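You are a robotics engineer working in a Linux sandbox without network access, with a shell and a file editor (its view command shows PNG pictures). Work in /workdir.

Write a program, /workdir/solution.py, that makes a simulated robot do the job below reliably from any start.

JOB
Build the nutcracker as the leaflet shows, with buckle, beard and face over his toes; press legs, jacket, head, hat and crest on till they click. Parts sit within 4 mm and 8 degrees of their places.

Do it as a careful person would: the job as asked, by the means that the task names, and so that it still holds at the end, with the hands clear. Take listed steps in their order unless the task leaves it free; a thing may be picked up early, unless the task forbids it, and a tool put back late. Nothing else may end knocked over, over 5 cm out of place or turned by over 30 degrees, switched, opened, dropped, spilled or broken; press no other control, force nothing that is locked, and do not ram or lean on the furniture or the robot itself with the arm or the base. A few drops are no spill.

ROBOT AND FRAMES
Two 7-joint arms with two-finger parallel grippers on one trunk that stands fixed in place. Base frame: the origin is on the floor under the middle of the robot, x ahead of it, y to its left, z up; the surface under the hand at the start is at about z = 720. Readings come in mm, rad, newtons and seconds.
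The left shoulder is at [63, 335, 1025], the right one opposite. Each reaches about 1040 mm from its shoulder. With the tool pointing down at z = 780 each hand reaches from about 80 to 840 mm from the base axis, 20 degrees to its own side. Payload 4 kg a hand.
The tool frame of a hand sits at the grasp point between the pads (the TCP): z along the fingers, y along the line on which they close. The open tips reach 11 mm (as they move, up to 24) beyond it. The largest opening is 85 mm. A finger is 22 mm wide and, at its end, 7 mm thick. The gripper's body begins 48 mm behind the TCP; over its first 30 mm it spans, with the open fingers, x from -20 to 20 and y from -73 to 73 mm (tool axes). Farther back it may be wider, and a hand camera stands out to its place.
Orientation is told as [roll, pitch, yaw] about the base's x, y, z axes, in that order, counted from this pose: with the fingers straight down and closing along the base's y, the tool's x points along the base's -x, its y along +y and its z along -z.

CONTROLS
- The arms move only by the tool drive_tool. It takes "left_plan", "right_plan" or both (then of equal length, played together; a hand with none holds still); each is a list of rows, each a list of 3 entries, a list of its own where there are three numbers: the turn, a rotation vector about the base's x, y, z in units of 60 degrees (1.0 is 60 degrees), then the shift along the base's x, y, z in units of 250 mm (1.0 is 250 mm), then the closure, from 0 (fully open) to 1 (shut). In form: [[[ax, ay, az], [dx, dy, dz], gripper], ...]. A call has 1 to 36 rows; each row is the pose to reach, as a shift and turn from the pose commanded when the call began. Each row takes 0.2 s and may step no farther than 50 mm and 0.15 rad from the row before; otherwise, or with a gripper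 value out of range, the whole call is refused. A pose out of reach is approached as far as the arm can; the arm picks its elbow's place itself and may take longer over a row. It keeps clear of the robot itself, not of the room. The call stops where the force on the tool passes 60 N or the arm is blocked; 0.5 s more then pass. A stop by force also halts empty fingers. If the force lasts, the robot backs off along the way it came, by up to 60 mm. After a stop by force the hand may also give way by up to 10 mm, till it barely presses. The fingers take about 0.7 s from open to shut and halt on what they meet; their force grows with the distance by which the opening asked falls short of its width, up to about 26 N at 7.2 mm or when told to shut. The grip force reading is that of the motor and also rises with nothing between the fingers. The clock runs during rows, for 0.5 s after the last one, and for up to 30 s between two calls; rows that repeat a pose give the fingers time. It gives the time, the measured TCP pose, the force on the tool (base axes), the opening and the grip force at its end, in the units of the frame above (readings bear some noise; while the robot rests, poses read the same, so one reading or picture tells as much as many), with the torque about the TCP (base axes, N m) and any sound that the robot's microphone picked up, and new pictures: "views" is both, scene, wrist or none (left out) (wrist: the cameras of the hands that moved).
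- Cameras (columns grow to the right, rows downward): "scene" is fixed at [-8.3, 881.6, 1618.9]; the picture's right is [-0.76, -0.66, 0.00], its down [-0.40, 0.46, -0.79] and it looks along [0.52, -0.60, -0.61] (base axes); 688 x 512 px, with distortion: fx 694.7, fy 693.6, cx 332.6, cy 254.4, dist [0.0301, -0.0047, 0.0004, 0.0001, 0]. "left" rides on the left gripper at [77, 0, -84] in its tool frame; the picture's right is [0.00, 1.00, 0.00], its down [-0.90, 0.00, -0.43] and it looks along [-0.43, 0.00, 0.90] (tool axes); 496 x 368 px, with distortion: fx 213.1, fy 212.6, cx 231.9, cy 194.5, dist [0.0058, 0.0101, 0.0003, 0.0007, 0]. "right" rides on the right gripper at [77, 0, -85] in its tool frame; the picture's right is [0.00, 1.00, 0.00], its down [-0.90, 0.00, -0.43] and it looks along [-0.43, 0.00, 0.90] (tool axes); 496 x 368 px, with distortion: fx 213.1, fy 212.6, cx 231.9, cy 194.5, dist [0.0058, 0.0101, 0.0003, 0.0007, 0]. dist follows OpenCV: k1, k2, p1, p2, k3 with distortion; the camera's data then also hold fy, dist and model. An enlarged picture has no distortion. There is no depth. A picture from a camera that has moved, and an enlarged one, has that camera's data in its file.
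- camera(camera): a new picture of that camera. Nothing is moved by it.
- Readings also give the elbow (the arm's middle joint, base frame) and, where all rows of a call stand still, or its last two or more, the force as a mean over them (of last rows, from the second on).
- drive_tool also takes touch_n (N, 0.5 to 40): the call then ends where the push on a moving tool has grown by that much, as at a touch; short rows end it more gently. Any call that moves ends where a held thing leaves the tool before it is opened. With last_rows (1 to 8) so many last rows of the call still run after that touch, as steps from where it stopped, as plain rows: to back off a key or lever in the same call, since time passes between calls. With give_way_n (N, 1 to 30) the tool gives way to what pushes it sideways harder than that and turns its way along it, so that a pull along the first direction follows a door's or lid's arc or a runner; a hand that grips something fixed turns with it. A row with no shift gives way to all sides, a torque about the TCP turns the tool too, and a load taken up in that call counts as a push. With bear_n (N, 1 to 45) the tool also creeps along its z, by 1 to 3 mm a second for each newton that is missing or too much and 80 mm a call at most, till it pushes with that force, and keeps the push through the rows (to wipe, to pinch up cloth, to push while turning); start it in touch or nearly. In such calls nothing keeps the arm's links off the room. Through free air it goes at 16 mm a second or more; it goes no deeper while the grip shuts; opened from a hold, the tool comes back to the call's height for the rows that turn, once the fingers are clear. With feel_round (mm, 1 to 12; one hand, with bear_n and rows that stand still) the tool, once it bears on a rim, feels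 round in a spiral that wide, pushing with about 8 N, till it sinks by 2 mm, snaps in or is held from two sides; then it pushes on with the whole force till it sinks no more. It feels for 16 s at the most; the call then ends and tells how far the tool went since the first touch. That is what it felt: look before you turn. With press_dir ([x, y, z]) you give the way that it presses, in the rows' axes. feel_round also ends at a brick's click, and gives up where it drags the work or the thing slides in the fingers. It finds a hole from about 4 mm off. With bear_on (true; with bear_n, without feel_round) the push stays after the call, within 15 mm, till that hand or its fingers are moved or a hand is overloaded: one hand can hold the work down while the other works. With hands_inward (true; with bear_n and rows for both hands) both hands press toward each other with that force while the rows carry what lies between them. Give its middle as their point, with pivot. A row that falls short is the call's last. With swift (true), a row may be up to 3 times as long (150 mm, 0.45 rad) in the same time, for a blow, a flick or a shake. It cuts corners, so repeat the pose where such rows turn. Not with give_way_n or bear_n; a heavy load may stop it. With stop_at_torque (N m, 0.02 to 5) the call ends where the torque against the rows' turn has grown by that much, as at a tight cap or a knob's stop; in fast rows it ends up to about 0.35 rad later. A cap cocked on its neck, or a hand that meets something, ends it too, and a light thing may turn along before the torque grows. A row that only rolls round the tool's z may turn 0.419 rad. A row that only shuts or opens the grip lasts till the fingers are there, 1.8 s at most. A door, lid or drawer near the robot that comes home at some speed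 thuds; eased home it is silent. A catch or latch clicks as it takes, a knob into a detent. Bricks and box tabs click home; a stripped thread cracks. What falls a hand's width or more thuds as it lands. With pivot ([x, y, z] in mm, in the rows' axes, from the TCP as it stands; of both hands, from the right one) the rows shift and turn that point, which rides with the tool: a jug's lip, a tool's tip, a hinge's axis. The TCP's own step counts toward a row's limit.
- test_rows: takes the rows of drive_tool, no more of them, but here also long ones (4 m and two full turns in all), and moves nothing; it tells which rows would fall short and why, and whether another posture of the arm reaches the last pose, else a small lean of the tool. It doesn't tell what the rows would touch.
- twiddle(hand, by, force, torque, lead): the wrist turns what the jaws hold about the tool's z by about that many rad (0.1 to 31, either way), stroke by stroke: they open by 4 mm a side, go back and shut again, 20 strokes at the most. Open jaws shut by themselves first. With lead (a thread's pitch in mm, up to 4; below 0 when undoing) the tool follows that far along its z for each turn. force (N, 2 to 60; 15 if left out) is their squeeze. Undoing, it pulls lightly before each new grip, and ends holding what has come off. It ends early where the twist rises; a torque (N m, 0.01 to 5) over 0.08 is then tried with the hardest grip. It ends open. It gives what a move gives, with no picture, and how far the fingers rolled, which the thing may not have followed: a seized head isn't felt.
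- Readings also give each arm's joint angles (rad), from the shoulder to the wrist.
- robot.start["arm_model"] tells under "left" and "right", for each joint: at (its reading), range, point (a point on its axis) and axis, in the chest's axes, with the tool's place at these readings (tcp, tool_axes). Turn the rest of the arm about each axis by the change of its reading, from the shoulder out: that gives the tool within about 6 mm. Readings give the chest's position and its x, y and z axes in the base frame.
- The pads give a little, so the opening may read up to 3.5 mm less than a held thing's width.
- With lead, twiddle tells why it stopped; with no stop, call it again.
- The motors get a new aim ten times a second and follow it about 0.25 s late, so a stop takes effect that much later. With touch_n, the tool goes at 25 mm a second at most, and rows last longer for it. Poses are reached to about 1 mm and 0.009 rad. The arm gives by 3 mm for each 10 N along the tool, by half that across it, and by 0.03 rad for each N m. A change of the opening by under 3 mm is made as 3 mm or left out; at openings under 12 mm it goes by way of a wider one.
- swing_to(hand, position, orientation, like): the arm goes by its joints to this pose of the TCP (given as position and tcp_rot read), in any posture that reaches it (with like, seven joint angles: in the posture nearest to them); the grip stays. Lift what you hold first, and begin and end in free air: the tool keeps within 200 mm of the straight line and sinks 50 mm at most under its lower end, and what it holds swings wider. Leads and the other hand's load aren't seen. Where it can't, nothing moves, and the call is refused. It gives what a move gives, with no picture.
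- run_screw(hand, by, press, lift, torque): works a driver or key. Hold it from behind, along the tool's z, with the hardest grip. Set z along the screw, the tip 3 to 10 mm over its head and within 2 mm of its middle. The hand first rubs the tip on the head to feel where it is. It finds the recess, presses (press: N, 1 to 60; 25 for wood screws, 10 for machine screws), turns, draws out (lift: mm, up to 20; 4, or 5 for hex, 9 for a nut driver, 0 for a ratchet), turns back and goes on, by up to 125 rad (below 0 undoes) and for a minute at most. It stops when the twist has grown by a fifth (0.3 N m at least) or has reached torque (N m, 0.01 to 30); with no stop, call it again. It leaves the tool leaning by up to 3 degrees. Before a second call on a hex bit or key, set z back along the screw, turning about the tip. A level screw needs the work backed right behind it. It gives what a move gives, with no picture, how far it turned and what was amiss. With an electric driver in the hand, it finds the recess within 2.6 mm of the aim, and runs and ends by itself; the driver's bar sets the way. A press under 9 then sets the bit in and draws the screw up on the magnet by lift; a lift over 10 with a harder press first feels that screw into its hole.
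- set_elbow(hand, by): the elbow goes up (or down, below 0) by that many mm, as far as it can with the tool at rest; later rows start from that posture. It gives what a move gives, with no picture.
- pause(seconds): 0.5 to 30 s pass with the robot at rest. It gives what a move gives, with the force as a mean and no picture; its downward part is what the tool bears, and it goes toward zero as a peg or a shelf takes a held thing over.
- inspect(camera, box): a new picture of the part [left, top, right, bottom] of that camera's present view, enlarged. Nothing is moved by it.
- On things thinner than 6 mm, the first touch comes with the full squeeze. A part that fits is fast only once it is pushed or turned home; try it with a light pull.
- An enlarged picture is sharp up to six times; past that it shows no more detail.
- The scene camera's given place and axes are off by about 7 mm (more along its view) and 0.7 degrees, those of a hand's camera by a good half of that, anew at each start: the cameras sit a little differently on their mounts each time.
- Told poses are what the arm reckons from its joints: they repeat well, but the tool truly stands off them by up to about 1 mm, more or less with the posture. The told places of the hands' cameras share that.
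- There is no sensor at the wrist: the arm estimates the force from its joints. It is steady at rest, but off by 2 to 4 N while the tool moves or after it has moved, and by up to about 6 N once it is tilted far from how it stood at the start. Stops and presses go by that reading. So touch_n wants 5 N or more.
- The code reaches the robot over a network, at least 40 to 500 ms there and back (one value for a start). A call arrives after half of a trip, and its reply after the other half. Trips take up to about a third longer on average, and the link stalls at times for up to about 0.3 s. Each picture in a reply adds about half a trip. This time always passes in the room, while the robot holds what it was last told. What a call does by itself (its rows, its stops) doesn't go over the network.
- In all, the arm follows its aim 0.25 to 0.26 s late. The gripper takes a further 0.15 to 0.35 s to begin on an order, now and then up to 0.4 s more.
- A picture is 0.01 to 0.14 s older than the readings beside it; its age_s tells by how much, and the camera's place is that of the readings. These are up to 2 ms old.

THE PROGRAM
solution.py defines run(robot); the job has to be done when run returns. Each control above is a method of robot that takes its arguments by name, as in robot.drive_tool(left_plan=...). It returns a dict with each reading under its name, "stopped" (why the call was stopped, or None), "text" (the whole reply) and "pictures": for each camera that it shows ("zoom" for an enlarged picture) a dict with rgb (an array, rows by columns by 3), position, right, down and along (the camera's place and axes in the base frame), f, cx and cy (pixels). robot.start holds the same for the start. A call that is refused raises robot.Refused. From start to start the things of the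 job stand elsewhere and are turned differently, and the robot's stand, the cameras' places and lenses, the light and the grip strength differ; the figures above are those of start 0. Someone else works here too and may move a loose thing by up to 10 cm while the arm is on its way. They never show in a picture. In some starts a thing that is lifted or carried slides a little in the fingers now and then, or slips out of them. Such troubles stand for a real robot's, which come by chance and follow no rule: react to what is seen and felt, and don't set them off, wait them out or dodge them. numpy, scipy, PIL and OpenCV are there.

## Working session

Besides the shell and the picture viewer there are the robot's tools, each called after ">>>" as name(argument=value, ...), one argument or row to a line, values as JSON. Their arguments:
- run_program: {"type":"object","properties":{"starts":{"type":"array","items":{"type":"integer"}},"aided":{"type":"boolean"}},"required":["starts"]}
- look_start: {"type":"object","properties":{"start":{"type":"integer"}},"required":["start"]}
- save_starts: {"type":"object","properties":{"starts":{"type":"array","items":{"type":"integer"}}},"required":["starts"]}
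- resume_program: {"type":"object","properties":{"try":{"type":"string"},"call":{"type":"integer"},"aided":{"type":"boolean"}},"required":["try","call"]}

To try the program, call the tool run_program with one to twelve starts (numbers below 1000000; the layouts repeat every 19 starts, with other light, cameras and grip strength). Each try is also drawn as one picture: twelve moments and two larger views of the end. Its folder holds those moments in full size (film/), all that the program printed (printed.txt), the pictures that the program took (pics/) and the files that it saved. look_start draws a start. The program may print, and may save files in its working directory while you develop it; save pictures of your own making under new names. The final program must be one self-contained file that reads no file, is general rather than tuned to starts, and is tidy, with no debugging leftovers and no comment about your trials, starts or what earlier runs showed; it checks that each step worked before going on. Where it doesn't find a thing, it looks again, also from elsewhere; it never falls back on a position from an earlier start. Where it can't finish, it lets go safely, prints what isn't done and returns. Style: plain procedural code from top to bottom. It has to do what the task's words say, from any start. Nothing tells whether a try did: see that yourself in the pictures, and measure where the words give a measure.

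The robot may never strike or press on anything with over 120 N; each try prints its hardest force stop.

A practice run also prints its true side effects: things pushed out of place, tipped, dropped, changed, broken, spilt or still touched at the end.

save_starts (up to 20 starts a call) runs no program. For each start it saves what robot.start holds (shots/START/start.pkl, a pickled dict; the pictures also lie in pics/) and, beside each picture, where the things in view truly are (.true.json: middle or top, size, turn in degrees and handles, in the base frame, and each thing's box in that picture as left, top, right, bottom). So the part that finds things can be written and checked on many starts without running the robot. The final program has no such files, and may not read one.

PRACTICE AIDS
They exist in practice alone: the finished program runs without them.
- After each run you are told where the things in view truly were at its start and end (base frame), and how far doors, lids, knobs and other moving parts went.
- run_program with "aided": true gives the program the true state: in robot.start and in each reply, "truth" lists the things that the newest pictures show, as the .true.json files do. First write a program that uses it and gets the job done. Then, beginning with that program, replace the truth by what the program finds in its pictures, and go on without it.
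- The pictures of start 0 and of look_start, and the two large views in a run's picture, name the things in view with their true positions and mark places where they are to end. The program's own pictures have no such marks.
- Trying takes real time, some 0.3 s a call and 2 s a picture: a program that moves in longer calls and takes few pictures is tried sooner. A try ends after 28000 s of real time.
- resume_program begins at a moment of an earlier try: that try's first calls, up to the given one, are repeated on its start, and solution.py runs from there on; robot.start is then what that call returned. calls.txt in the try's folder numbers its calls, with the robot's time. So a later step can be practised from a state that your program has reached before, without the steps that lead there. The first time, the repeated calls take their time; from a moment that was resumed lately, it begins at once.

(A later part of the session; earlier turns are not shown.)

```bash
cd /workdir && cat src/c_arm.py
```

```text
# ---------------------------------------------------------------- what the program knows

JOB = Bag()
HANDS = {}
DOWN = frame(np.diag([-1.0, 1.0, -1.0]))
UPPER_ARM, FOREARM, WRIST_TO_TCP = 420.8, 314.4, 309.5


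class GiveUp(Exception):
    pass


def begin(robot):
    vars(JOB).update(robot=robot, reply=robot.start, table=720.0, poses={}, placed={}, shunned=[], grips={}, top=None,
                     fallen=set(), cramped=False, clicked=False)
    for name, side in (('left', 1), ('right', -1)):
        picture = robot.start['pictures'][name]
        hand = HANDS[name] = Bag(name=name, side=side, shoulder=np.array([61, 333 * side, 1025.0]), opening=85.0,
                                 eye_error=np.eye(4), doubt=6, gain=np.array([1.04, 1, 0.95]), load=None, hold=None)
        hand.lens = view_of(picture, hand.eye_error, hand.gain)
        hand.mount = inverse(tool(hand)) @ hand.lens.told


def kind_of(name):
    return name.split()[0]


def model_of(name):
    return MODELS[kind_of(name)]


def reading(hand, what):
    return np.array(JOB.reply[f'{hand.name}_{what}'], float)


def tool(hand):
    return frame(Rot.from_euler('xyz', reading(hand, 'tcp_rot')).as_matrix(), reading(hand, 'position')) @ DOWN


def riders_of(name):
    """The parts that sit on the plinth or still on the board, with their places there."""
    if name != 'board':
        return JOB.placed if name == 'plinth' else {}
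    return {part: seat for part, seat in ON_BOARD.items()
            if part not in JOB.poses or apart(JOB.poses[part], JOB.poses['board'] @ seat)[0] < 15}


def set_pose(name, pose):
    """Notes where a thing is; what sits on it goes with it."""
    riders = riders_of(name)
    JOB.poses[name] = pose if name in STEPS else levelled(pose)
    JOB.poses.update({part: JOB.poses[name] @ place for part, place in riders.items()})


# ---------------------------------------------------------------- reach and clearance

def tip(gap):
    """How far the finger tips stand beyond the TCP at this opening."""
    return np.sqrt(57.15 ** 2 - (gap / 2 - 5) ** 2) - 32.1


def hand_boxes(gap):
    """The hand as boxes (x from, to, y from, to, z from, to) in the tool frame, each mirrored in y."""
    g, t = gap / 2, tip(gap)
    wide = max(g + 36, 70)
    knuckle = -47 - 11 * ramp(gap, 66, 35)
    return np.array([[-11, 11, g, g + 7.5, t - 38, t], [-8, 8, g, g + 14, t - 40, t - 6],
                     [-20, 20, 0.6 * g, g + 35, -60, t - 39], [-20, 20, -wide, wide, -90, knuckle],
                     [-20, 20, -min(g + 46, wide), min(g + 46, wide), -70, -47],
                     [-27, 27, -39, 39, -230, -88], [-38, 38, -27, 27, -230, -99], [-54, -29, -18, 18, -120, -82],
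                     [37, 98, -14, 14, -124, -81], [0, 80, -47, 47, -172, -137], [-52, 52, -52, 52, -360, -230]])


def load_boxes(name):
    return np.array([np.c_[rings.min((0, 1)), rings.max((0, 1))].ravel()
                     for colour, rings in SHAPES[kind_of(name)] if colour != 'hole'])


def box_distance(poses, boxes, points, mirror=True):
    """For each pose, the least distance from its boxes to the points (below 0 where they overlap)."""
    middles, halves = np.float32(boxes[:, ::2] + boxes[:, 1::2]) / 2, np.float32(boxes[:, 1::2] - boxes[:, ::2]) / 2
    low, high = (middles - halves).min(0) - 40, (middles + halves).max(0) + 40
    out = np.full(len(poses), 40.0)
    for i, pose in enumerate(np.float32(poses)):
        local = pose[:3, :3].T @ points.T - (pose[:3, 3] @ pose[:3, :3])[:, None]
        if mirror:
            local[1] = np.abs(local[1])
        local = local[:, ((local > low[:, None]) & (local < high[:, None])).all(0)]
        if local.size:
            out[i] = min(40, (np.abs(local - middles[:, :, None]) - halves[:, :, None]).max(1).min())
    return out


def above_table(poses, boxes):
    """How far the lowest corner of the boxes stands above the table."""
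    up = poses[..., 2, :3].copy()
    up[..., 1] = -np.abs(up[..., 1])
    lowest = np.minimum(up[..., None, :] * boxes[..., ::2], up[..., None, :] * boxes[..., 1::2]).sum(-1).min(-1)
    return poses[..., 2, 3] + lowest - JOB.table


def obstacles(without=None):
    """Points on everything that stands on the table."""
    clouds = [np.array([[0, 0, 0]])]
    for name, pose in JOB.poses.items():
        if name != without:
            model = model_of(name)
            every = max(1, round((4.5 / SPACING.get(kind_of(name), 2)) ** 2))
            clouds.append(apply(pose, np.vstack([model.skin[::every], model.edge[model.sharp][::3]])))
    points = np.vstack(clouds)
    points = np.float32(points[np.abs(points[:, 2] - JOB.table) > 0.5])
    return Bag(points=points, tree=cKDTree(points))


def posture(hand, poses):
    """The arm with its elbow up: wrist and elbow, stretch, wrist bend, the forearm's roll and the whole roll."""
    fingers = poses[..., :3, 2]
    wrist = poses[..., :3, 3] - WRIST_TO_TCP * fingers
    stretch, out = norm(wrist - hand.shoulder), unit(wrist - hand.shoulder)
    along = np.clip((UPPER_ARM ** 2 - FOREARM ** 2 + stretch ** 2) / (2 * stretch), 0, UPPER_ARM - 0.5)[..., None]
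    hinge = unit(np.cross(UP, out))
    lift = np.sqrt(UPPER_ARM ** 2 - along ** 2) * np.cross(out, hinge)
    forearm = unit(wrist - hand.shoulder - along * out - lift)
    across = np.cross(hinge, forearm)
    cosine = np.sum(forearm * fingers, -1)
    closing = poses[..., :3, 1]
    closing = closing - (np.sum(closing * forearm, -1) / (1.0001 + cosine))[..., None] * (forearm + fingers)
    return Bag(wrist=wrist, hub=hand.shoulder + along * out, lift=lift, hinge=hinge, stretch=stretch,
               bend=np.arccos(cosine.clip(-1, 1)),
               roll=np.arctan2(np.sum(fingers * hinge, -1), np.sum(fingers * across, -1)),
               twist=np.arctan2(np.sum(closing * across, -1), -np.sum(closing * hinge, -1)))


def in_reach(arm):
    return (arm.stretch > 290) & (arm.stretch < 733.5) & (arm.bend < 1.95)


def wrap(angle):
    return (angle + np.pi) % (2 * np.pi) - np.pi


def effort(hand, poses):
    """How awkward the poses are for the arm; endless where it can't reach them, or a little above them."""
    arm = posture(hand, poses)
    raised = norm(arm.wrist + 30 * UP - hand.shoulder)
    cost = (1.2 * ramp(raised, 660, 730) ** 2 + ramp(arm.bend, 1.6, 1.95) + 0.3 * ramp(arm.bend, 0.4, 0.1)
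            + 0.5 * ramp(np.abs(wrap(arm.twist - arm.roll)), 2.2, np.pi) + 0.5 * ramp(np.abs(arm.roll), 1.2, 2.2)
            + 0.4 * np.arccos(-poses[..., 2, 2].clip(-1, 1)) ** 2 + ramp(arm.hub[..., 2] + arm.lift[..., 2], 1425, 1445))
    failures = sum((np.sum(poses[..., :3, :3] * pose[:3, :3], (-1, -2)) > 2.8) & (norm(poses[..., :3, 3] - pose[:3, 3]) < 45)
                   for shunned_hand, pose in JOB.shunned if shunned_hand is hand)
    fair = in_reach(arm) & (raised < 733) & (poses[..., 2, 2] < 0.2) & (hand.side * arm.wrist[..., 1] > -180)
    return np.where(fair & (failures < 3), cost + 2 * failures, np.inf)


def clearance(hand, poses, gap, cloud, loaded=False):
    """The least room around the hand, its forearm and, if loaded, what it holds."""
    boxes = hand_boxes(gap)
    room = np.minimum(box_distance(poses, boxes, cloud.points), above_table(poses, boxes))
    if loaded:
        room = np.minimum(room, box_distance(poses @ hand.hold, load_boxes(hand.load), cloud.points, mirror=False))
        corners = apply(hand.hold, model_of(hand.load).corners)
        room = np.minimum(room, (poses[:, 2, :3] @ corners.T).min(1) + poses[:, 2, 3] - JOB.table)
    arm = posture(hand, poses)
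    sideways = norm(arm.lift)[:, None] * arm.hinge
    elbows = np.array([arm.hub + arm.lift * np.cos(a) + sideways * np.sin(a) for a in (-0.9, 0, 0.9)])
    spots = np.array([arm.wrist + (elbows - arm.wrist) * share for share in (0.2, 0.45, 0.7, 1)])
    return np.minimum(room, cloud.tree.query(spots, distance_upper_bound=100)[0].min((0, 1)) - 55)


# ---------------------------------------------------------------- moving

def between(start, end, turns=0, step=20, angle=0.12):
    """Poses from after start up to end: a straight shift, the shortest swing and a roll with extra whole turns."""
    axis = np.cross(start[:3, 2], end[:3, 2])
    swing = unit(axis) * np.arctan2(norm(axis), start[:3, 2] @ end[:3, 2])
    roll = rotvec((spin(swing) @ start[:3, :3]).T @ end[:3, :3])[2] + 2 * np.pi * turns
    way = end[:3, 3] - start[:3, 3]
    count = int(np.ceil(max(norm(way) / step, np.hypot(norm(swing), roll) / angle, 1)))
    shares = np.arange(1, count + 1)[:, None] / count
    poses = np.tile(np.eye(4), (count, 1, 1))
    poses[:, :3, :3] = spin(shares * swing) @ start[:3, :3] @ spin(shares * roll * UP)
    poses[:, :3, 3] = start[:3, 3] + shares * way
    return poses


def rows_of(hand, start, poses):
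    """The poses as rows; a turn goes on counting past half a circle."""
    rows, before = [], np.zeros(3)
    for pose in poses:
        short = rotvec(pose[:3, :3] @ start[:3, :3].T)
        before = min(short, short - 2 * np.pi * unit(short), key=lambda vector: norm(vector - before))
        rows.append([(before / np.radians(60)).tolist(), ((pose[:3, 3] - start[:3, 3]) / 250).tolist(),
                     float(np.clip(1 - hand.opening / 85, 0, 1))])
    return {f'{hand.name}_plan': rows}


def drive(hand, poses, **options):
    """Plays the poses as rows. Tells whether all were reached with no stop."""
    start, poses = tool(hand), list(poses)
    while poses:
        count = next((i for i, pose in enumerate(poses) if i == 36 or apart(start, pose)[1] > 150), len(poses))
        JOB.reply = JOB.robot.drive_tool(**rows_of(hand, start, poses[:count]), **options)
        JOB.clicked |= 'snap' in JOB.reply['text']
        if JOB.reply['stopped'] or 'as far as the arm can' in JOB.reply['text']:
            return False
        start, poses = poses[count - 1], poses[count:]
    return True


def slide(hand, pose, step=20, **options):
    """A short straight move."""
    return drive(hand, [*between(tool(hand), pose, step=step, angle=0.08), pose], **options)


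def settle(hand, pose, point=np.zeros(3)):
    """Nudges the hand until this point of the tool frame stands where the pose has it."""
    for share in (1, 0.7, 0.7, 0.7):
        now = tool(hand)
        miss = apply(pose, point) - apply(now, point)
        if apart(now, pose)[1] > 0.8:
            slide(hand, pose)
        elif norm(miss * [1, 1, 0.5]) > 0.8:
            slide(hand, shift(miss * share) @ now)


def ease_off(hand):
    """Takes back the push that stays after a touch or a press, with which the next move would plunge."""
    height = tool(hand)[2, 3]
    for _ in range(5):
        push = reading(hand, 'force')[2] - hand.idle_force
        if push > 2 and tool(hand)[2, 3] < height + 0.8:
            slide(hand, shift(0.62 * push * UP) @ tool(hand))


def touch_down(hand, pose):
    """Goes slowly from free air down to this pose, or till the hand meets something."""
    hand.idle_force = reading(hand, 'force')[2]
    slide(hand, pose, step=2.5, touch_n=7.5)
    ease_off(hand)


def press(hand, force, rows, **options):
    drive(hand, rows, bear_n=force, press_dir=[0, 0, -1], **options)
    ease_off(hand)


def fingers(hand, opening):
    hand.opening = opening
    drive(hand, [tool(hand)])
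    return float(reading(hand, 'finger_gap'))


def reachable(hand, poses):
    """Asks the robot whether the arm can follow these poses from where it stands."""
    picked = np.unique(np.linspace(0, len(poses) - 1, min(len(poses), 36)).round().astype(int))
    try:
        return 'every row is in reach' in JOB.robot.test_rows(**rows_of(hand, tool(hand), np.array(poses)[picked]))['text']
    except JOB.robot.Refused:
        return False


def ways_out(hand, pose, room, margin, wanted):
    """About so many chains of straight moves from this pose into the open, with no less room on the way than there."""
    home = unit((hand.shoulder - pose[:3, 3]) * [1, 1, 0])
    usual = [UP, UP + 0.5 * home, -pose[:3, 2], UP + 1.5 * home, 0.2 * UP + home]
    around = [apply(turn('z', heading), home) + rise * UP for heading in range(0, 360, 30) for rise in (0.1, 1)]
    chain, reached, roots = [pose], [], []
    found = [chain] if room(pose[None])[0] >= margin else []
    for _ in range(5):
        least = min(room(chain[-1][None])[0] - 1, margin)
        for directions in (usual, around):
            for direction in unit(np.array(directions)):
                poses = np.array([shift(direction * far) @ chain[-1] for far in np.r_[7, 15:330:15]])
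                rooms = np.full(len(poses), -np.inf)
                for part in np.split(np.arange(len(poses)), [2, 8]):
                    rooms[part] = np.where(in_reach(posture(hand, poses[part])), room(poses[part]), -np.inf)
                    if rooms[part].min() < least:
                        break
                good = np.cumprod(rooms >= least) > 0
                found += [chain + [out] for out in poses[good & (rooms >= margin)][::3]]
                reached += [(chain + [out], spare) for out, spare in zip(poses[good], rooms[good])]
            if len(found) >= wanted:
                return found
        if not reached:
            break
        roots.append(chain[-1][:3, 3])
        chain = max(reached, key=lambda end: 20 * min(end[1], margin) + norm(end[0][-1][:3, 3] - roots).min())[0]
    return found


def routes(hand, goal):
    """Yields clear routes to the goal, the shortest first: the poses out of the start's surroundings, the extra
    turns on the way across, and the poses into the goal's."""
    start, cloud = tool(hand), obstacles(hand.load)
    gap = max(hand.opening, reading(hand, 'finger_gap'))
    joints = reading(hand, 'joint angles')
    rolled = hand.side * (joints[6] + joints[4])

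    def room(poses):
        return clearance(hand, poses, gap, cloud, hand.load is not None)

    def length(chains):
        places = np.array([pose[:3, 3] for pose in chains[0] + chains[1]])
        off_table = 340 * ramp(places[:, 0], 570, 400).max() if hand.load else 0
        return norm(np.diff(places, axis=0)).sum() + off_table

    if room(goal[None])[0] < -2.5:
        return
    twists = [np.unwrap(np.r_[rolled, posture(hand, between(start, goal, turns)).twist])[-1] for turns in (0, -1, 1)]
    roll = np.clip(posture(hand, goal).roll, -1.6, 1.6)
    windings = sorted((abs(twist - roll) - 0.5 * (turns == 0), turns) for twist, turns in zip(twists, (0, -1, 1)))
    for margin, wanted in ((22, 8), (10, 8), (8, 150)):
        outs, ins = [ways_out(hand, pose, room, margin, wanted) for pose in (start, goal)]
        pairs = sorted(product(outs[::1 + len(outs) // 80], [chain[::-1] for chain in ins[::1 + len(ins) // 80]]), key=length)
        for _, turns in windings[:2]:
            given = 0
            for out, into in pairs[:20] + pairs[20::1 + len(pairs) // (100 + wanted)]:
                poses = between(out[-1], into[0], turns)
                if (in_reach(posture(hand, poses)).all() and room(poses[2::5]).min(initial=40) >= margin
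                        and room(poses).min() >= margin):
                    yield out, turns, into
                    given += 1
                    if given == 2:
                        break


def along(stops, step, angle, turns=0):
    """Poses that lead through the stops, with a halt at each."""
    return [pose for start, end in zip(stops, stops[1:]) if turns or max(apart(start, end)) > 0.01
            for pose in [*between(start, end, turns, step, angle), end]]


def travel(hand, goal, then=()):
    """Goes to the goal by a clear route, provided that the arm can go on from there through the poses in then."""
    other = HANDS['left' if hand.name == 'right' else 'right']
    mine, theirs = [other.side * np.r_[pose[1, 3], posture(hand, pose).wrist[1]] for pose in (goal, tool(other))]
    if theirs.min() - mine.max() < 400 and apart(tool(other), park_pose(other))[0] > 30:
        park(other)
    for out, turns, into in routes(hand, goal):
        across = [out[-1], into[0]]
        if reachable(hand, along(out, 40, 0.2) + along(across, 40, 0.2, turns) + along(into, 40, 0.2) + [goal, *then]):
            speed = (45, 0.14) if hand.load else (75, 0.3)
            poses = along(out, 30, 0.12) + along(across, *speed, turns) + along(into, 30, 0.12)
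            return drive(hand, poses + [goal], swift=hand.load is None)
    return False


def park_pose(hand):
    return shift(430, 600 * hand.side, 1000) @ turn('y', -5) @ turn('z', 180) @ DOWN


def tangled(hand):
    """Whether the arm has wound itself into a posture that hems it in."""
    joints = reading(hand, 'joint angles')
    return abs(joints[0]) > 2 or joints[1] < 0 or abs(joints[2]) > 1.8 or abs(joints[4]) > 2 or joints[5] < 0


def park(hand):
    """Takes the hand out of the other's way, and untangles its arm."""
    pose = park_pose(hand)
    if travel(hand, pose) and not tangled(hand):
        return
    if apart(tool(hand), pose)[0] > 100 and not travel(hand, frame(tool(hand)[:3, :3], pose[:3, 3])):
        raise GiveUp(f'the {hand.name} arm finds no way back')
    angles = Rot.from_matrix((pose @ DOWN)[:3, :3]).as_euler('xyz')
    with suppress(JOB.robot.Refused):
        JOB.reply = JOB.robot.swing_to(hand=hand.name, position=pose[:3, 3].tolist(), orientation=angles.tolist(),
                                       like=[-0.7, 0.3, 0, 1.7, 0, 1.1, 0.7])


def within_reach(hand, pose):
    """The pose, drawn toward the shoulder as far as the arm needs."""
    arm = posture(hand, pose)
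    return shift(unit((hand.shoulder - arm.wrist) * [1, 1, 0]) * max(0, arm.stretch - 720) * 1.15) @ pose
```

```bash
cd /workdir && cat src/d_look.py
```

```text
# ---------------------------------------------------------------- looking for things

SURE, LIKELY = 0.75, 0.62
ALIKE = {'leg': 1, 'hat': 1, 'crest': 1, 'staff': 1, 'skirt': 90}       # degrees after which a part looks the same
ROLL_STEP = {'leg': 360, 'hat': 360, 'crest': 360, 'staff': 360, 'skirt': 30, 'jacket': 22.5, 'head': 30, 'arm': 45}
TELLTALE = {'plinth': ('green', 30), 'leg': ('gold', 6), 'skirt': ('red', 15), 'belt': ('gold', 4), 'jacket': ('red', 20),
            'arm': ('red', 9), 'head': ('skin', 13), 'hat': ('blue', 15), 'crest': ('gold', 6),
            'staff': ('gold', 7)}       # a colour and the size of its patch
HANG = 3       # degrees by which an arm hangs inward
ON_BOARD = {'leg 1': shift(60, -85, 21), 'leg 2': shift(60, -25, 21), 'belt': shift(-45, 5, 21),
            'staff': shift(-40, -55, 5), 'arm 1': shift(33.3, 75, 110) @ turn('y', HANG),
            'arm 2': shift(-33.3, 75, 110) @ turn('z', 180) @ turn('y', HANG)}
LOOSE = ['hat', 'jacket', 'skirt', 'head', 'crest']


def blockers(hand, pose, point, radius, without):
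    """The solids of the hand, its load and the other things that could stand between its camera and the point."""
    gap = reading(hand, 'finger_gap')
    normals = np.repeat(np.eye(3), 2, 0) * np.tile([-1, 1], 3)[:, None]
    solids = [np.c_[normals, box * np.tile([-1, 1], 3)] for box in hand_boxes(gap)[:5]]
    solids = moved_solids(solids, pose) + moved_solids(solids[:3], pose @ np.diag([1, -1, 1, 1]))
    eye = apply(pose, hand.mount[:3, 3])
    line = np.linspace(eye, point, 30)
    for name, where in JOB.poses.items():
        model, where = model_of(name), pose @ hand.hold if name == hand.load else where
        if name not in without and norm(line - apply(where, model.middle)).min() < model.radius + radius:
            solids += moved_solids(model.solids, where)
    return solids


def snap(hand, points=None, margin=0, without=()):
    """A picture from the hand's camera, enlarged to the points and so many mm round them."""
    lens = hand.lens
    lens.pose = tool(hand) @ hand.mount @ hand.eye_error
    middle = half = lens.size / 2
    if points is not None:
        pixels, local = project(lens, points)
        extent = np.ptp(pixels, axis=0) + 2 * margin * lens.f / max(local[:, 2].min(), 50)
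        half = half * np.clip(max(extent / lens.size), 1 / 6, 1)
        middle = np.clip((pixels.min(0) + pixels.max(0)) / 2, half, lens.size - half)
    reply = JOB.robot.inspect(camera=hand.name, box=np.r_[middle - half, middle + half].round().astype(int).tolist())
    view = view_of(reply['pictures']['zoom'], hand.eye_error, hand.gain)
    if points is not None:
        view.blockers = blockers(hand, tool(hand), points.mean(0), norm(np.ptp(points, axis=0)) / 2, without)
    return view


def ray(view, pixels):
    return np.concatenate([(pixels - view.centre) / view.f, np.ones_like(pixels[..., :1])], -1) @ view.pose[:3, :3].T


def at_height(view, pixels, height):
    rays = ray(view, pixels)
    return view.pose[:3, 3] + rays * (height - view.pose[2, 3]) / np.minimum(rays[..., 2:], -1e-3)


def support(name, point):
    """The height of what a loose thing would rest on at this point."""
    for base, half, height in (('board', (85, 115), 21), ('plinth', (65, 47), 24)):
        if name in STEPS and base in JOB.poses:
            if (np.abs(apply(inverse(JOB.poses[base]), point)[:2]) < half).all():
                return JOB.table + height
    return JOB.table


def resting_poses(name):
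    """Every way in which the thing can rest on the plane z = 0 about the origin."""
    kind = kind_of(name)
    step = 5 if kind in ('board', 'plinth', 'staff') else 10
    standing = [] if kind in ('arm', 'staff') else [0] if ALIKE.get(kind) == 1 else range(0, ALIKE.get(kind, 360), step)
    rolls = np.arange(0, 360 if kind != 'skirt' else 90, ROLL_STEP[kind]) if kind in ROLL_STEP else []
    lies = [pose for roll in rolls for pose in lying(kind, roll)[:1 + (name in JOB.fallen)]]
    return ([turn('z', yaw) for yaw in standing]
            + [turn('z', yaw) @ pose for pose in lies for yaw in range(0, 360, step if len(lies) < 4 else 15)])


def nearest_alike(name, pose, old, view):
    """Of the poses in which the part looks the same in this view, the one turned least from the old one."""
    step = 1 if faceless(name, apply(inverse(pose), view.pose[:3, 3])) else ALIKE.get(kind_of(name), 360)
    offset = old[:3, :3].T @ pose[:3, :3]
    angle = np.degrees(np.arctan2(offset[0, 1] - offset[1, 0], offset[0, 0] + offset[1, 1]))
    return pose @ turn('z', step * round(angle / step))


def about(point, rotation):
    return shift(point) @ rotation @ shift(-point)


def rest_slack(name):
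    lean = {'arm': 2.5, 'staff': 1.5, 'leg': 0.6}.get(kind_of(name), 0.3)
    return 5, 5, 1.0 if lean > 1 else 0.3, lean, lean, 8


def patches(name, view):
    """Pixels at which the thing's telltale colour stands out on the table, the strongest first."""
    colour, size = TELLTALE[kind_of(name)]
    pixels = np.float32(np.dstack(np.meshgrid(*map(np.arange, view.size))))
    ground = at_height(view, pixels, JOB.table + 20)
    weight = np.float32((np.abs(ground[..., :2] - [735, 50]) < [255, 750]).all(-1))
    for other, pose in sorted(JOB.poses.items(), key=lambda item: item[0] != 'board'):
        if other not in (name, 'plinth') and all(other != hand.load for hand in HANDS.values()):
            outline, local = project(view, apply(pose, model_of(other).corners))
            if local[:, 2].min() > 20:
                hull = cv2.convexHull(np.int32(outline.round()))
                fade = (0.4 if colour in ('gold', 'skin') else 1) if other == 'board' else 0
                cv2.fillConvexPoly(weight, hull, fade)
                cv2.polylines(weight, [hull], True, fade, 5)
    spread = size / pixel_size(view, at_height(view, view.centre, JOB.table))
    like = view.like[..., COLOURS.index(colour)] * (ramp(view.rgb.max(2), 70, 170) if colour in ('gold', 'skin') else 1)
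    strength = cv2.GaussianBlur(like * weight, (0, 0), spread) - cv2.GaussianBlur(like * (weight > 0), (0, 0), 3 * spread)
    peaks = np.argwhere((strength == maximum_filter(strength, int(4 * spread) + 3)) & (strength > 0.03))
    return np.float64(sorted(peaks, key=lambda peak: -strength[tuple(peak)])).reshape(-1, 2)[:6, ::-1]


def leads(name, model, view):
    """The poses of the thing that best agree with a wide picture, each with its rough score."""
    rests = resting_poses(name)
    if kind_of(name) not in TELLTALE:
        spots = np.array([[750, y, JOB.table] for y in range(-600, 601, 200)])
        return [best_shifts(model, view, [shift(spot) @ pose for pose in rests], (200, 110, 0), 10)[0]
                for spot in spots[in_picture(view, spots)]]
    colour, size = TELLTALE[kind_of(name)]
    rests = rests[::1 + len(rests) // 150]
    marks = [apply(pose, model_of(name).skin[model_of(name).colour == COLOURS.index(colour)].mean(0)) for pose in rests]
    found = []
    for pixel in patches(name, view):
        floor = support(name, at_height(view, pixel, JOB.table + 30))
        guesses = [shift(at_height(view, pixel, floor + mark[2]) - mark) @ pose for pose, mark in zip(rests, marks)]
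        found.append(best_shifts(model, view, guesses, (10 + size, 10 + size, 0), 2 + size / 10)[0])
    return found


def find_leaflet(views):
    """Looks for the front of the leaflet's foot, a long bright outline on the table. Tells whether it stands out."""
    ground = np.mgrid[500:1000:3, -700:700:3, :1].T[0] + JOB.table * UP
    rises = np.zeros((3, *ground.shape[:2]))
    for view in views:
        shade = np.log(sample(view.rgb, project(view, ground)[0]).max(-1) + 10)
        by_y, by_x = np.gradient(np.where(in_picture(view, ground), shade, np.nan))
        rises = np.fmax(rises, ramp(np.array([by_x, by_y, -by_y]), 0.02, 0.12))
    rises = [cv2.blur(cv2.dilate(rise, np.ones((2, 2))), (3, 3)) for rise in rises]
    rims = [np.linspace(*ends) for ends in (((-210, 0, 0), (210, 0, 0), 140), ((210, 0, 0), (210, 70, 0), 35),
                                            ((-210, 0, 0), (-210, 70, 0), 35))]
    options = []
    for yaw in range(-120, -59):
        met = 0
        for rise, rim in zip(rises, rims):
            kernel = np.zeros((151, 151))
            np.add.at(kernel, tuple(np.int32(apply(turn('z', yaw), rim) / 3 + 75.5).T[1::-1]), 1 / 210)
            met = met + cv2.filter2D(rise, -1, kernel, borderType=cv2.BORDER_CONSTANT)
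        options.append((met.max(), yaw, met.argmax()))
    met, yaw, index = max(options)
    if met > 0.7:
        set_pose('leaflet', shift(ground.reshape(-1, 3)[index]) @ turn('z', yaw))
    return met > 0.7


def find(name, overviews):
    """Looks closely at the best leads in these (hand, picture) pairs. Tells whether the thing is there."""
    if name == 'leaflet':
        return find_leaflet([view for _, view in overviews])
    riders = riders_of(name)
    model, rests = with_riders(name, riders), resting_poses(name)
    ranked = sorted(((score, pose, hand) for hand, view in overviews for pose, score in leads(name, model, view)),
                    key=lambda lead: -lead[0])
    if name in riders_of('board'):
        ranked = [(2, JOB.poses[name], hand) for hand, view in overviews if in_picture(view, JOB.poses[name][:3, 3])] + ranked
    best, size = Bag(quality=0), model_of(name).radius
    for score, pose, hand in ranked[:4]:
        if best.quality > SURE and score < 0.9 * ranked[0][0]:
            break
        view = snap(hand, apply(pose, model.corners), 15 + size / 5, without=[name, *riders])
        hub = model_of(name).middle * UP
        under = shift(*apply(pose, hub)[:2], support(name, apply(pose, hub)))
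        guesses = [pose] + [under @ rest for rest in rests if size < 100]
        slack = np.maximum(rest_slack(name) if size < 100 else (10, 10, 2, 0.3, 0.3, 8), hand.doubt * np.eye(6)[2])
        fit = locate(model, view, guesses, (8 + size / 10, 8 + size / 10, 0), 1 + size / 40, slack, tries=6)
        fit.quality *= ramp(in_picture(view, apply(fit.pose, model.skin)).mean(), 0, 0.8)
        best = max(best, fit, key=lambda option: option.quality)
    if best.quality > LIKELY:
        set_pose(name, best.pose)
    return best.quality > LIKELY


def with_riders(name, riders):
    """One model of a thing and all that sits on it."""
    return merged([(model_of(name), np.eye(4))] + [(model_of(rider), place) for rider, place in riders.items()])


def overview(hand, y, x=575, tilt=28):
    """A wide picture of the table from above its near edge, or None where the hand can't get there."""
    pose = shift(x, y, 1025) @ turn('y', -tilt) @ turn('z', 180) @ DOWN
    if hand.load is None:
        hand.opening = 85
    if clearance(hand, pose[None], 85, obstacles(hand.load), hand.load is not None)[0] > 15 and travel(hand, pose):
        return snap(hand)


def search_for(name):
    """Looks for the thing all over the table, from one place after another."""
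    last = JOB.poses.get(name, np.eye(4))[1, 3]
    stands = [(hand, y * hand.side, x, tilt) for hand in HANDS.values()
              for y, x, tilt in ((300, 575, 28), (80, 540, 30), (440, 650, 28), (200, 650, 18))]
    for hand, y, x, tilt in sorted(stands, key=lambda stand: abs(stand[1] - last) + 2 * stand[2] + 300 * bool(stand[0].load)):
        view = overview(hand, y, x, tilt)
        if view and name in riders_of('board'):
            find('board', [(hand, view)])
        if view and find(name, [(hand, view)]):
            return
    raise GiveUp(f'the {name} is nowhere to be seen')


def balance(hand, view):
    """Takes the camera's colour cast from the grey of the table."""
    spots = np.mgrid[580:900:8, -500:600:8, :1].reshape(3, -1).T + JOB.table * UP
    colours = sample(view.rgb, project(view, spots[in_picture(view, spots)])[0])
    grey = colours[(np.ptp(colours, axis=1) < 0.3 * colours.max(1)) & (colours.max(1) > 30)]
    hand.gain = np.median(grey / grey.mean(1, keepdims=True), axis=0) ** 0.85
    view.like = likeness(view.rgb / hand.gain)


def survey(names):
    views = [(hand, overview(hand, 300 * hand.side)) for hand in HANDS.values()]
    views = [(hand, view) for hand, view in views if view]
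    for hand, view in views:
        balance(hand, view)
    for name in names:
        if not find(name, views):
            search_for(name)
            return survey(names[names.index(name) + 1:])


def viewpoints(hand, point, distance):
    """Tool poses whose camera has the point at this distance, clear of the fingers."""
    out = point - hand.shoulder
    outward = np.degrees(np.arctan2(out[1], out[0]))
    spot = apply(hand.mount, distance * unit(np.array([0, -0.12, 1])))
    return np.array([shift(point) @ turn('z', outward + side) @ turn('y', -tilt) @ turn('z', roll) @ DOWN @ shift(-spot)
                     for side, tilt in [(0, 0), (0, 20), (0, 40), (-50, 25), (50, 25), (-30, 45), (30, 45)]
                     for roll in range(0, 360, 20)])


def solve_eye(hand, shots, marks):
    """Fits the camera's true seat on the hand, and the plinth's place, to where its marks were seen."""
    start = JOB.poses['plinth']

    def unpack(x):
        return frame(spin(x[3:6] / 500), x[:3]), start @ frame(spin(x[9] / 100 * UP), x[6:9])

    def misses(x):
        eye_error, plinth = unpack(x)
        out = [x[:6] / 5, [plinth[2, 3] - JOB.table]]
        for view, pixels in shots:
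            view.pose = view.told @ eye_error
            seen, local = project(view, apply(plinth, marks))
            out.append(((seen - pixels) * local[:, 2:] / view.f / 0.3).ravel())
        return np.concatenate(out)

    result = least_squares(misses, np.zeros(10), loss='soft_l1')
    hand.eye_error, plinth = unpack(result.x)
    set_pose('plinth', plinth)
    return np.abs(result.fun[7:]).mean() * 0.3


def calibrate(hand):
    """Measures how the camera truly sits on the hand, from pictures of the plinth taken from different sides."""
    model = MODELS['plinth']
    marks = np.array([[x, y, 23] for x in (-65, 65) for y in (-47, 47)] + [[0, 0, 36]])
    shots, tried = [], []
    for distance in (250, 200, 260, 190, 230, 210, 250, 200, 240, 220, 200, 250):
        plinth = JOB.poses['plinth']
        centre = apply(plinth, 24 * UP)
        poses = viewpoints(hand, centre, distance)
        looks = unit(centre - (poses @ hand.mount)[:, :3, 3])
        cost = effort(hand, poses) + 4 * ramp(-looks[:, 2], 0.8, 0.6)
        for earlier, look in tried:
            cost += 2 * ramp(np.sum(poses[:, :3, :3] * earlier[:3, :3], (1, 2)), 1.5, 3) + ramp(looks @ look, 0.75, 1)
        cost += 0.2 * ramp(np.sum(poses[:, :3, :3] * tool(hand)[:3, :3], (1, 2)), 3, -1)
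        cost[(clearance(hand, poses, 85, obstacles()) < 30) | (above_table(poses, hand_boxes(85)) < 100)] = np.inf
        best = cost.argmin()
        tried.append((poses[best], looks[best]))
        if np.isinf(cost[best]) or not travel(hand, poses[best]):
            continue
        view = snap(hand, apply(plinth, model.corners), 16, without=['plinth'])
        guesses = [plinth @ turn('z', yaw) for yaw in (0, -4, 4, 180)]
        fit = locate(model, view, guesses, (15, 15, 9), 3, (10, 10, 10, 2, 2, 5), np.eye(3))
        if fit.quality < LIKELY:
            search_for('plinth')
            shots = []
            continue
        if apart(fit.pose, plinth)[1] > 90:
            set_pose('plinth', guesses[-1])
            shots = []
        pose = refine(model, fit.pose, view, np.eye(3), np.array([10, 10, 10, 3, 3, 3]), 1)
        shots.append((view, project(view, apply(pose, marks))[0]))
        if solve_eye(hand, shots, marks) > 0.7:
            shots = shots[-1:]
            solve_eye(hand, shots, marks)
        if len(shots) == 5:
            hand.doubt = 0
            return JOB.poses['plinth'][2, 3]
    raise GiveUp(f'the {hand.name} camera could not be measured in')


def faceless(name, eye):
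    """Whether this is the head and an eye at this point of its frame sees only hair, which doesn't tell its turn."""
    return name == 'head' and unit(eye - 25 * UP)[1] > 0.25


def stand_to_see(hand, name, pose, sides):
    """Takes the camera to where it sees a part at this pose from about one of these sides. Tells whether it got there."""
    middle = model_of(name).middle
    poses = viewpoints(hand, apply(pose, middle), 170 + 1.2 * model_of(name).radius)
    eyes = unit(apply(inverse(pose), (poses @ hand.mount)[:, :3, 3]) - middle)
    astray = norm(eyes[:, None] - unit(np.array(sides, float))).min(1)
    cost = effort(hand, poses) + 3 * astray + 0.3 * ramp(np.sum(poses[:, :3, :3] * tool(hand)[:3, :3], (1, 2)), 3, -1)
    cost[(clearance(hand, poses, hand.opening, obstacles()) < 25) | (astray > 0.9)] = np.inf
    return any(np.isfinite(cost[i]) and travel(hand, poses[i]) for i in np.argsort(cost)[:6])


def simplest_fit(model, view, axes, *trials):
    """Of several searches, each given as (guesses, span, slack), the first that explains the picture about as well as any."""
    best = Bag(quality=-1)
    for guesses, span, slack in trials:
        if best.quality < 0.86:
            fit = locate(model, view, guesses, span, 1.5, slack, axes, keep=len(trials[0][0]))
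            best = fit if fit.quality > best.quality + 0.06 else best
    return best


def look_at_board(hand):
    model, old = MODELS['board'], JOB.poses['board']
    view = snap(hand, apply(old, model.corners), 15, without=['board'])
    guesses = [old @ turn('z', yaw) for yaw in (0, -3, 3)]
    fit = locate(model, view, guesses, (12, 12, 0), 1.5, (6, 6, 0.3, 0.15, 0.15, 3), keep=3)
    if fit.quality > LIKELY:
        set_pose('board', fit.pose)


def look_at_part(hand, name, thorough):
    """Measures a resting part from where the hand stands. Tells whether it is about where it was thought to be.

    The thin staff tells little of how far off it is, so the board is measured in its stead while it stands there.
    """
    model, old = model_of(name), JOB.poses[name]
    socketed = name == 'staff' and name in riders_of('board')
    if socketed and thorough:
        look_at_board(hand)
    middle = apply(old, model.middle * UP)
    span = 12 if thorough else 6
    view = snap(hand, apply(old, model.corners), span + 3, without=[name])
    guesses = [about(middle, turn('z', yaw)) @ old for yaw in (0, -6, 6)]
    fit = locate(model, view, guesses, (span, span, 0), 1.5, rest_slack(name))
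    if thorough and (name in LOOSE + ['belt'] or old[2, 2] < 0.7 or fit.quality < SURE):
        under = shift(middle[0], middle[1], support(name, middle))
        others = [under @ pose for pose in resting_poses(name) if (pose[2, 2] > 0.7) == (old[2, 2] > 0.7) or fit.quality < SURE]
        fit = locate(model, view, guesses + others, (span, span, 0), 2, rest_slack(name), tries=6)
    if fit.quality > LIKELY:
        JOB.poses[name] = nearest_alike(name, JOB.poses[name] if socketed and fit.pose[2, 2] > 0.7 else fit.pose, old, view)
    return fit.quality > LIKELY


def look_at_load(hand, lean=0):
    """Measures how the part sits in the fingers. Tells whether it could be made out there.

    It may be as it was, or have slid down or swung about the pads, or have shifted in any way. The staff would look
    the same after that, so it is left to the touch.
    """
    if hand.load == 'staff' or not still_held(hand):
        return still_held(hand)
    name, now = hand.load, tool(hand)
    model, old, axes = model_of(name), now @ hand.hold, now[:3, :3]
    view = snap(hand, apply(old, model.corners), 12, without=[name])
    pads = now @ shift(0, 0, tip(reading(hand, 'finger_gap')) - 12)
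    sinking = unit(axes[:, 1] * axes[2, 1] - UP)

    def swung(axis, degrees):
        return pads @ turn(axis, degrees) @ inverse(pads)

    steady = [swung('x', -lean * share) @ old for share in ((1, 0.8, 0.55, 0.3, 0) if lean else (0,))]
    slid = [shift(far * sinking) @ swung('y', swing) @ pose for pose in steady[::2]
            for far in (0, 2, 4, 6, 8, 11, 14, 18, -3, -6) for swing in sorted(range(-32, 33, 4), key=abs)]
    shifted = [swung('y', swing) @ swung(axis, degrees) @ old for swing in range(-40, 41, 10)
               for axis in 'xz' for degrees in (-20, -10, 0, 10, 20)]
    shifted += [old @ turn('z', roll) for roll in (-20, -12, -6, 6, 12, 20)]
    slack = (1, 0.7, 1, 2, 2, 1) if lean else (0.5, 0.5, 0.4, 0.5, 0.4, 0.7)
    best = simplest_fit(model, view, axes, (steady, (0, 0, 0), slack),
                        (slid, (0, 0, 0), (1, 0.7, 1.2, 2 if lean else 1, 2.5, 1)), (shifted, (12, 3, 12), (4, 2, 4, 5, 6, 5)))
    if best.quality > LIKELY:
        hand.hold = inverse(now) @ nearest_alike(name, best.pose, old, view)
    return best.quality > LIKELY


def look_at_tip(hand, expected):
    """Where the tip of the held staff rests on the plinth, looked for in front of and behind the expected point."""
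    away = unit((expected - apply(tool(hand), hand.mount[:3, 3])) * [1, 1, 0])
    axes = np.c_[away, np.cross(UP, away), UP]
    view = snap(hand, np.array([expected - 22 * away, expected + 22 * away]), 6, without=['staff', 'plinth'])
    fit = locate(MODELS['tip'], view, [frame(axes, expected)], (16, 1.5, 0), 0.5, (2, 1, 0.01, 0.1, 0.1, 0.1), axes)
    return fit.pose[:3, 3] if fit.quality > 0.55 else expected


def look_at_place(hand, name, wanted):
    """Measures a part that has been put on, from elsewhere too if it seems amiss. Gives its pose, how much too high
    it is and whether it is near enough to the wanted pose; None if it isn't seen there."""
    model, hangs, miss = model_of(name), kind_of(name) == 'arm', None
    sides = [(0.4, 1, 0.7), (0.4, -1, 0.7), (1, 0, 0.7)] if hangs else [(0.7, -1, 0.9), (-0.7, -1, 0.9)]
    middle = shift(0, 0, min(model.middle[2], 40))
    JOB.poses[name] = wanted
    for look in range(3):
        if look or hangs:
            stand_to_see(hand, name, wanted, sides)
        view = snap(hand, apply(wanted, model.corners), 12, without=[name])
        fit = simplest_fit(model, view, np.eye(3), ([wanted], (0, 0, 0), (1.2, 1.2, 1.2, 1, 1, 2)),
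                           ([shift(4 * UP) @ wanted], (4.5, 4.5, 7.5), (3, 3, 2, 2, 2, 4)))
        if fit.quality > LIKELY:
            pose = nearest_alike(name, fit.pose, wanted, view)
            off, askew = apart(pose @ middle, wanted @ middle)
            miss = Bag(pose=pose, high=(pose @ middle - wanted @ middle)[2, 3], right=off < 3.5 and askew < 7)
            if miss.right:
                break
        JOB.shunned.append((hand, tool(hand)))
    return miss


def still_held(hand):
    return reading(hand, 'finger_gap') > 4
```

```bash
cd /workdir && cat src/e_plan.py
```

```text
# ---------------------------------------------------------------- planning grips

def grip_lines(point, widest, headings=(0,), dislike=0.0, slant=0, lean=0):
    """Ways to close the fingers about a point of a part; heading 0 closes along its y.

    A slant tips the closing line toward the part's axis. So does a lean, but the part then rights itself in the grip.
    """
    return [Bag(pose=turn('z', heading * bool(slant)) @ shift(point) @ turn('z', heading * (not slant)) @ turn('x', slant)
                @ DOWN, widest=widest, dislike=dislike, lean=lean, skew=11 if slant % 90 else 3.5) for heading in headings]


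def round_from(least):
    """Headings at least so many degrees off the part's front and back."""
    return [heading for heading in range(0, 360, 15) if least <= heading % 180 <= 180 - least]


SQUARE = (0, 90, 180, 270)
GRIP_LINES = {
    'leg': grip_lines((0, 0, 58), 27),
    'skirt': grip_lines((0, 0, 41), 19, SQUARE) + grip_lines((0, 0, 14), 59, round_from(0), 0.8),
    'belt': grip_lines((0, 0, 8), 53, round_from(30)),
    'jacket': (grip_lines((0, 0, 48), 57, round_from(60)) + grip_lines((0, 0, 54), 68, (0, 180), 0.5)
               + grip_lines((0, 0, 74), 15, SQUARE, 0.8) + grip_lines((0, -25, 29), 59, range(0, 360, 30), 1, 90)
               + grip_lines((0, 25, 29), 59, range(0, 360, 30), 1, -90)),
    'arm': (sum((grip_lines((9.5, 0, -1), 23, (0, 180), abs(lean) / 5, lean=lean) for lean in (0, -8, 8, -12, 12, -16, 16, -20, 20)), [])
            + grip_lines((7.7, 0, -20), 21.5, (0, 180), 1) + grip_lines((7.7, 0, -38), 21.5, round_from(0), 2)),
    'head': grip_lines((0, 0, 30), 49, round_from(30)),
    'hat': grip_lines((0, 0, 30), 57),
    'crest': (grip_lines((0, 0, 18), 20) + grip_lines((0, 0, 14), 29, dislike=1.5, slant=90)
              + sum((grip_lines((0, 0, 14), 33, dislike=2.5, slant=slant) for slant in (-60, -40, -20, 20, 40, 60)), [])),
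    'staff': (grip_lines((0, 0, 100), 10) + grip_lines((0, 0, 70), 10, dislike=0.2)
              + grip_lines((0, 0, 161), 19, dislike=1.5)),
}
TILTS = [0] + [side * tilt for tilt in (5, 12, 25, 38, 50, 63, 76, 90, 102, 115, 130) for side in (1, -1)]
PAD_SPOTS = [(0, 16, 0), (0, 10, 0.25), (0, 7, 0.5), (0, 5, 0.8), (6, 5, 1.1), (-6, 5, 1.1), (0, 3, 1.8)]     # aside, deep, dislike
FITS_EVERY = {'leg': 15, 'hat': 15, 'crest': 15, 'staff': 15, 'skirt': 180}       # degrees


def opening_for(width):
    return np.minimum(width + (9 if JOB.cramped else 14), 85)


def pinch(points):
    """What the pads would meet, from points about the finger tips: its width, its middle, and by how far the two
    touches miss each other. None if a small error in placing the pads would change the width."""
    edge = np.maximum(np.abs(points[:, 0]) - 11, np.abs(points[:, 2] + 19) - 19)
    if not (edge < -2).any() or np.ptp(points[edge < 2, 1]) - np.ptp(points[edge < -2, 1]) > 3:
        return None
    points = points[edge < 0]
    low, high = points[:, 1].min(), points[:, 1].max()
    one, other = points[points[:, 1] < low + 0.4, ::2], points[points[:, 1] > high - 0.4, ::2]
    return Bag(width=high - low, middle=(high + low) / 2, skew=cKDTree(one).query(other)[0].min())


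def blindness(kind, eye):
    """How badly a camera at this point of the part's frame can tell the part's pose."""
    model = MODELS[kind]
    points, normals = [values[::1 + len(values) // 200] for values in (model.skin, model.normal)]
    points = points[np.sum(unit(eye - points) * normals, 1) > 0.3]
    heights = points[~hidden(model.solids, points, eye), 2]
    return 2 * ramp(np.ptp(heights) / np.ptp(model.skin[:, 2]), 0.6, 0.3) + 0.5 * faceless(kind, eye)


def grips_of(kind):
    """All grips of a part: tool poses in the part's frame, with widths and dislikes."""
    if kind not in JOB.grips:
        firm = build(firm_pieces(kind), 1.2)
        points, rows = np.float32(np.vstack([firm.skin, firm.edge[firm.sharp]])), []
        for line, tilt, (aside, deep, shallow) in product(GRIP_LINES[kind], TILTS, PAD_SPOTS):
            tips = turn('y', tilt) @ shift(aside, 0, deep)
            met = pinch(apply(inverse(line.pose @ tips), points))
            if met and met.width < line.widest and met.skew < line.skew and (deep == 10 or not line.lean):
                pose = line.pose @ turn('x', -line.lean) @ tips @ shift(0, met.middle, -tip(met.width))
                if box_distance(pose[None], hand_boxes(met.width)[2:], points[::3])[0] > 1:
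                    blind = blindness(kind, apply(pose, HANDS['left'].mount[:3, 3]))
                    rows.append((pose, met.width, line.dislike + shallow + blind, line.lean))
        JOB.grips[kind] = Bag(**dict(zip(('pose', 'width', 'dislike', 'lean'), map(np.array, zip(*rows)))))
    return JOB.grips[kind]


def roll_of(pose):
    """How far a lying part is rolled about its own axis."""
    return np.degrees(np.arctan2(pose[2, 1], -pose[2, 0]))


def turned_copies(name, pose):
    """The poses in which the part would do as well; a round one that lies gets its y axis level."""
    step = FITS_EVERY.get(kind_of(name), 360)
    first = -roll_of(pose) if step < 90 and pose[2, 2] < 0.7 else 0
    return [pose @ turn('z', first + yaw) for yaw in range(0, 360, step)]


def table_top():
    """The part of the table that is known to be there: all that lies between the things on it."""
    feet = np.vstack([apply(pose, model_of(name).corners)[:, :2] for name, pose in JOB.poses.items()])
    return Delaunay(feet[ConvexHull(feet).vertices])


def free_spots(name, cloud):
    """A few roomy places on the table, among the things that stood there."""
    spots = np.mgrid[570:780:25, -500:550:25, :1].reshape(3, -1).T + JOB.table * UP
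    for side in ((30, 0), (-30, 0), (0, 30), (0, -30)):
        spots = spots[JOB.top.find_simplex(spots[:, :2] + side) >= 0]
    room = cloud.tree.query(spots + 20 * UP)[0]
    worth = np.minimum(room, 120) - norm(spots - JOB.poses[name][:3, 3]) / 12 - np.abs(spots[:, 0] - 650) / 10
    chosen = []
    for i in np.argsort(-worth):
        if room[i] > 62 and len(chosen) < 5 and all(norm(spots[i] - other) > 80 for other in chosen):
            chosen.append(spots[i])
    return chosen


def halts(name, cloud, resting):
    """Poses in which the part could be put down on the way, to be taken anew."""
    kind = kind_of(name)
    rests = [] if kind in ('arm', 'staff') else [np.eye(4)]
    if kind == 'arm' and resting[2, 2] < 0.7:
        rests += [shift(0, 0, 6.2) @ turn('y', 180), lying(kind, 0)[0], lying(kind, 180)[0]]
    elif resting[2, 2] < 0.7:
        rests += lying(kind, roll_of(turned_copies(name, resting)[0]))[:1]
    return [shift(spot) @ turn('z', yaw) @ rest for spot in free_spots(name, cloud) for rest in rests
            for yaw in range(0, 360, 15)]


def tightness(hand, pose, width, cloud, rise=25):
    """How cramped it is to take or leave a part at this tool pose and to rise from it; endless where the hand doesn't fit."""
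    least = -2 if JOB.cramped else 1
    room = clearance(hand, np.array([pose, shift(rise * UP) @ pose]), width, cloud).min()
    if room > least:
        backed = np.array([pose @ shift(0, 0, -far) for far in (0, 30, 60)])
        room = min(room, clearance(hand, backed, opening_for(width), cloud).min())
    return 1.5 * (max(12 - room, 0) / 11) ** 2 + max(1 - room, 0) if room > least else np.inf


def plan(name, goals, holder=None):
    """The first move of the easiest chain of at most three that takes the part to one of the goals.

    A move takes the part with one hand and leaves it at a goal or on a free spot of the table. With a holder, the
    first move goes on with the grip that this hand has.
    """
    grips, cloud, hands = grips_of(kind_of(name)), obstacles(name), list(HANDS.values())
    count = len(grips.pose)
    poses, widths = np.vstack([grips.pose] * 2), np.tile(grips.width, 2)
    dislikes, owners = np.tile(grips.dislike, 2) + 4, np.repeat([0, 1], count)
    starts = turned_copies(name, JOB.poses[name])
    if holder:
        poses, widths = np.vstack([poses, inverse(holder.hold)[None]]), np.r_[widths, holder.width]
        dislikes, owners, starts = np.r_[dislikes, np.inf], np.r_[owners, hands.index(holder)], []
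    stations, cost, checked = [], np.zeros((0, len(poses))), np.zeros((0, len(poses)), bool)
    boxes = np.array([hand_boxes(gap) for gap in np.r_[widths, opening_for(widths)]])
    for with_halts in (False, True):
        added = halts(name, cloud, JOB.poses[name]) if with_halts else goals + starts
        rows = np.zeros((len(added), len(poses)))
        for row, station in zip(rows, added):
            tools = station @ poses
            row[(above_table(np.vstack([tools] * 2), boxes).reshape(2, -1) < (-2 if holder else 1.3)).any(0)] = np.inf
            for i, hand in enumerate(hands):
                wanted = (owners == i) & (row == 0)
                row[wanted] = effort(hand, tools[wanted]) + 0.1 * with_halts
                if not with_halts and len(starts) and any(station is start for start in starts):
                    row[wanted] += 0.25 * ramp(np.sum(tools[wanted, :3, :3] * tool(hand)[:3, :3], (1, 2)), 3, 2.8)
        stations += added
        cost, checked = np.vstack([cost, rows]), np.vstack([checked, np.isinf(rows)])
        while chain := cheapest_chain(cost, dislikes, len(goals), len(starts), 3 if with_halts else 1):
            unchecked = [(station, grip, rivals) for station, grip, rivals in chain if not checked[station, grip]]
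            if not unchecked:
                grip, end = chain[0][1], chain[0 if holder else 1][0]
                return Bag(hand=hands[owners[grip]], width=widths[grip], lean=grips.lean[grip % count],
                           start=stations[chain[0][0]], grip=poses[grip], end=stations[end],
                           goal=end if end < len(goals) else None)
            for station, grip, rivals in unchecked:
                order = np.argsort(np.where(checked[station], np.inf, cost[station] + rivals))
                for other in {grip, *order[:25 if with_halts else 8]}:
                    if not checked[station, other]:
                        cost[station, other] += tightness(hands[owners[other]], stations[station] @ poses[other],
                                                          widths[other], cloud, hover(name) if station < len(goals) else 25)
                        checked[station, other] = True
    return None


def cheapest_chain(cost, dislikes, goals, starts, moves):
    """The (station, grip, cost of each grip otherwise) at each taking and leaving along the cheapest chain.

    Rows of cost are stations: goals, starts, then halts. Columns are grips; with no starts the last is in hand.
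    """
    to_go = np.r_[np.zeros(goals), np.full(len(cost) - goals, np.inf)]
    stages = []
    for _ in range(moves):
        leaving = cost + to_go[:, None]
        carrying = leaving.min(0)
        taking = cost + (carrying + dislikes)
        stages.append((leaving.argmin(0), taking.argmin(1), carrying + dislikes))
        best = taking.min(1)
        to_go = np.r_[np.zeros(goals), np.full(starts, np.inf), best[goals + starts:]]
    if np.isinf(best[goals:goals + starts].min() if starts else carrying[-1]):
        return []
    chain, station = [], goals + best[goals:goals + starts].argmin() if starts else None
    for leave, take, onward in stages[::-1]:
        grip, so_far = len(dislikes) - 1, np.full(len(dislikes), np.inf)
        if station is not None:
            grip, so_far = take[station], cost[station] + dislikes
            chain.append((station, grip, onward))
        station = leave[grip]
        chain.append((station, grip, so_far))
        if station < goals:
            return chain
```

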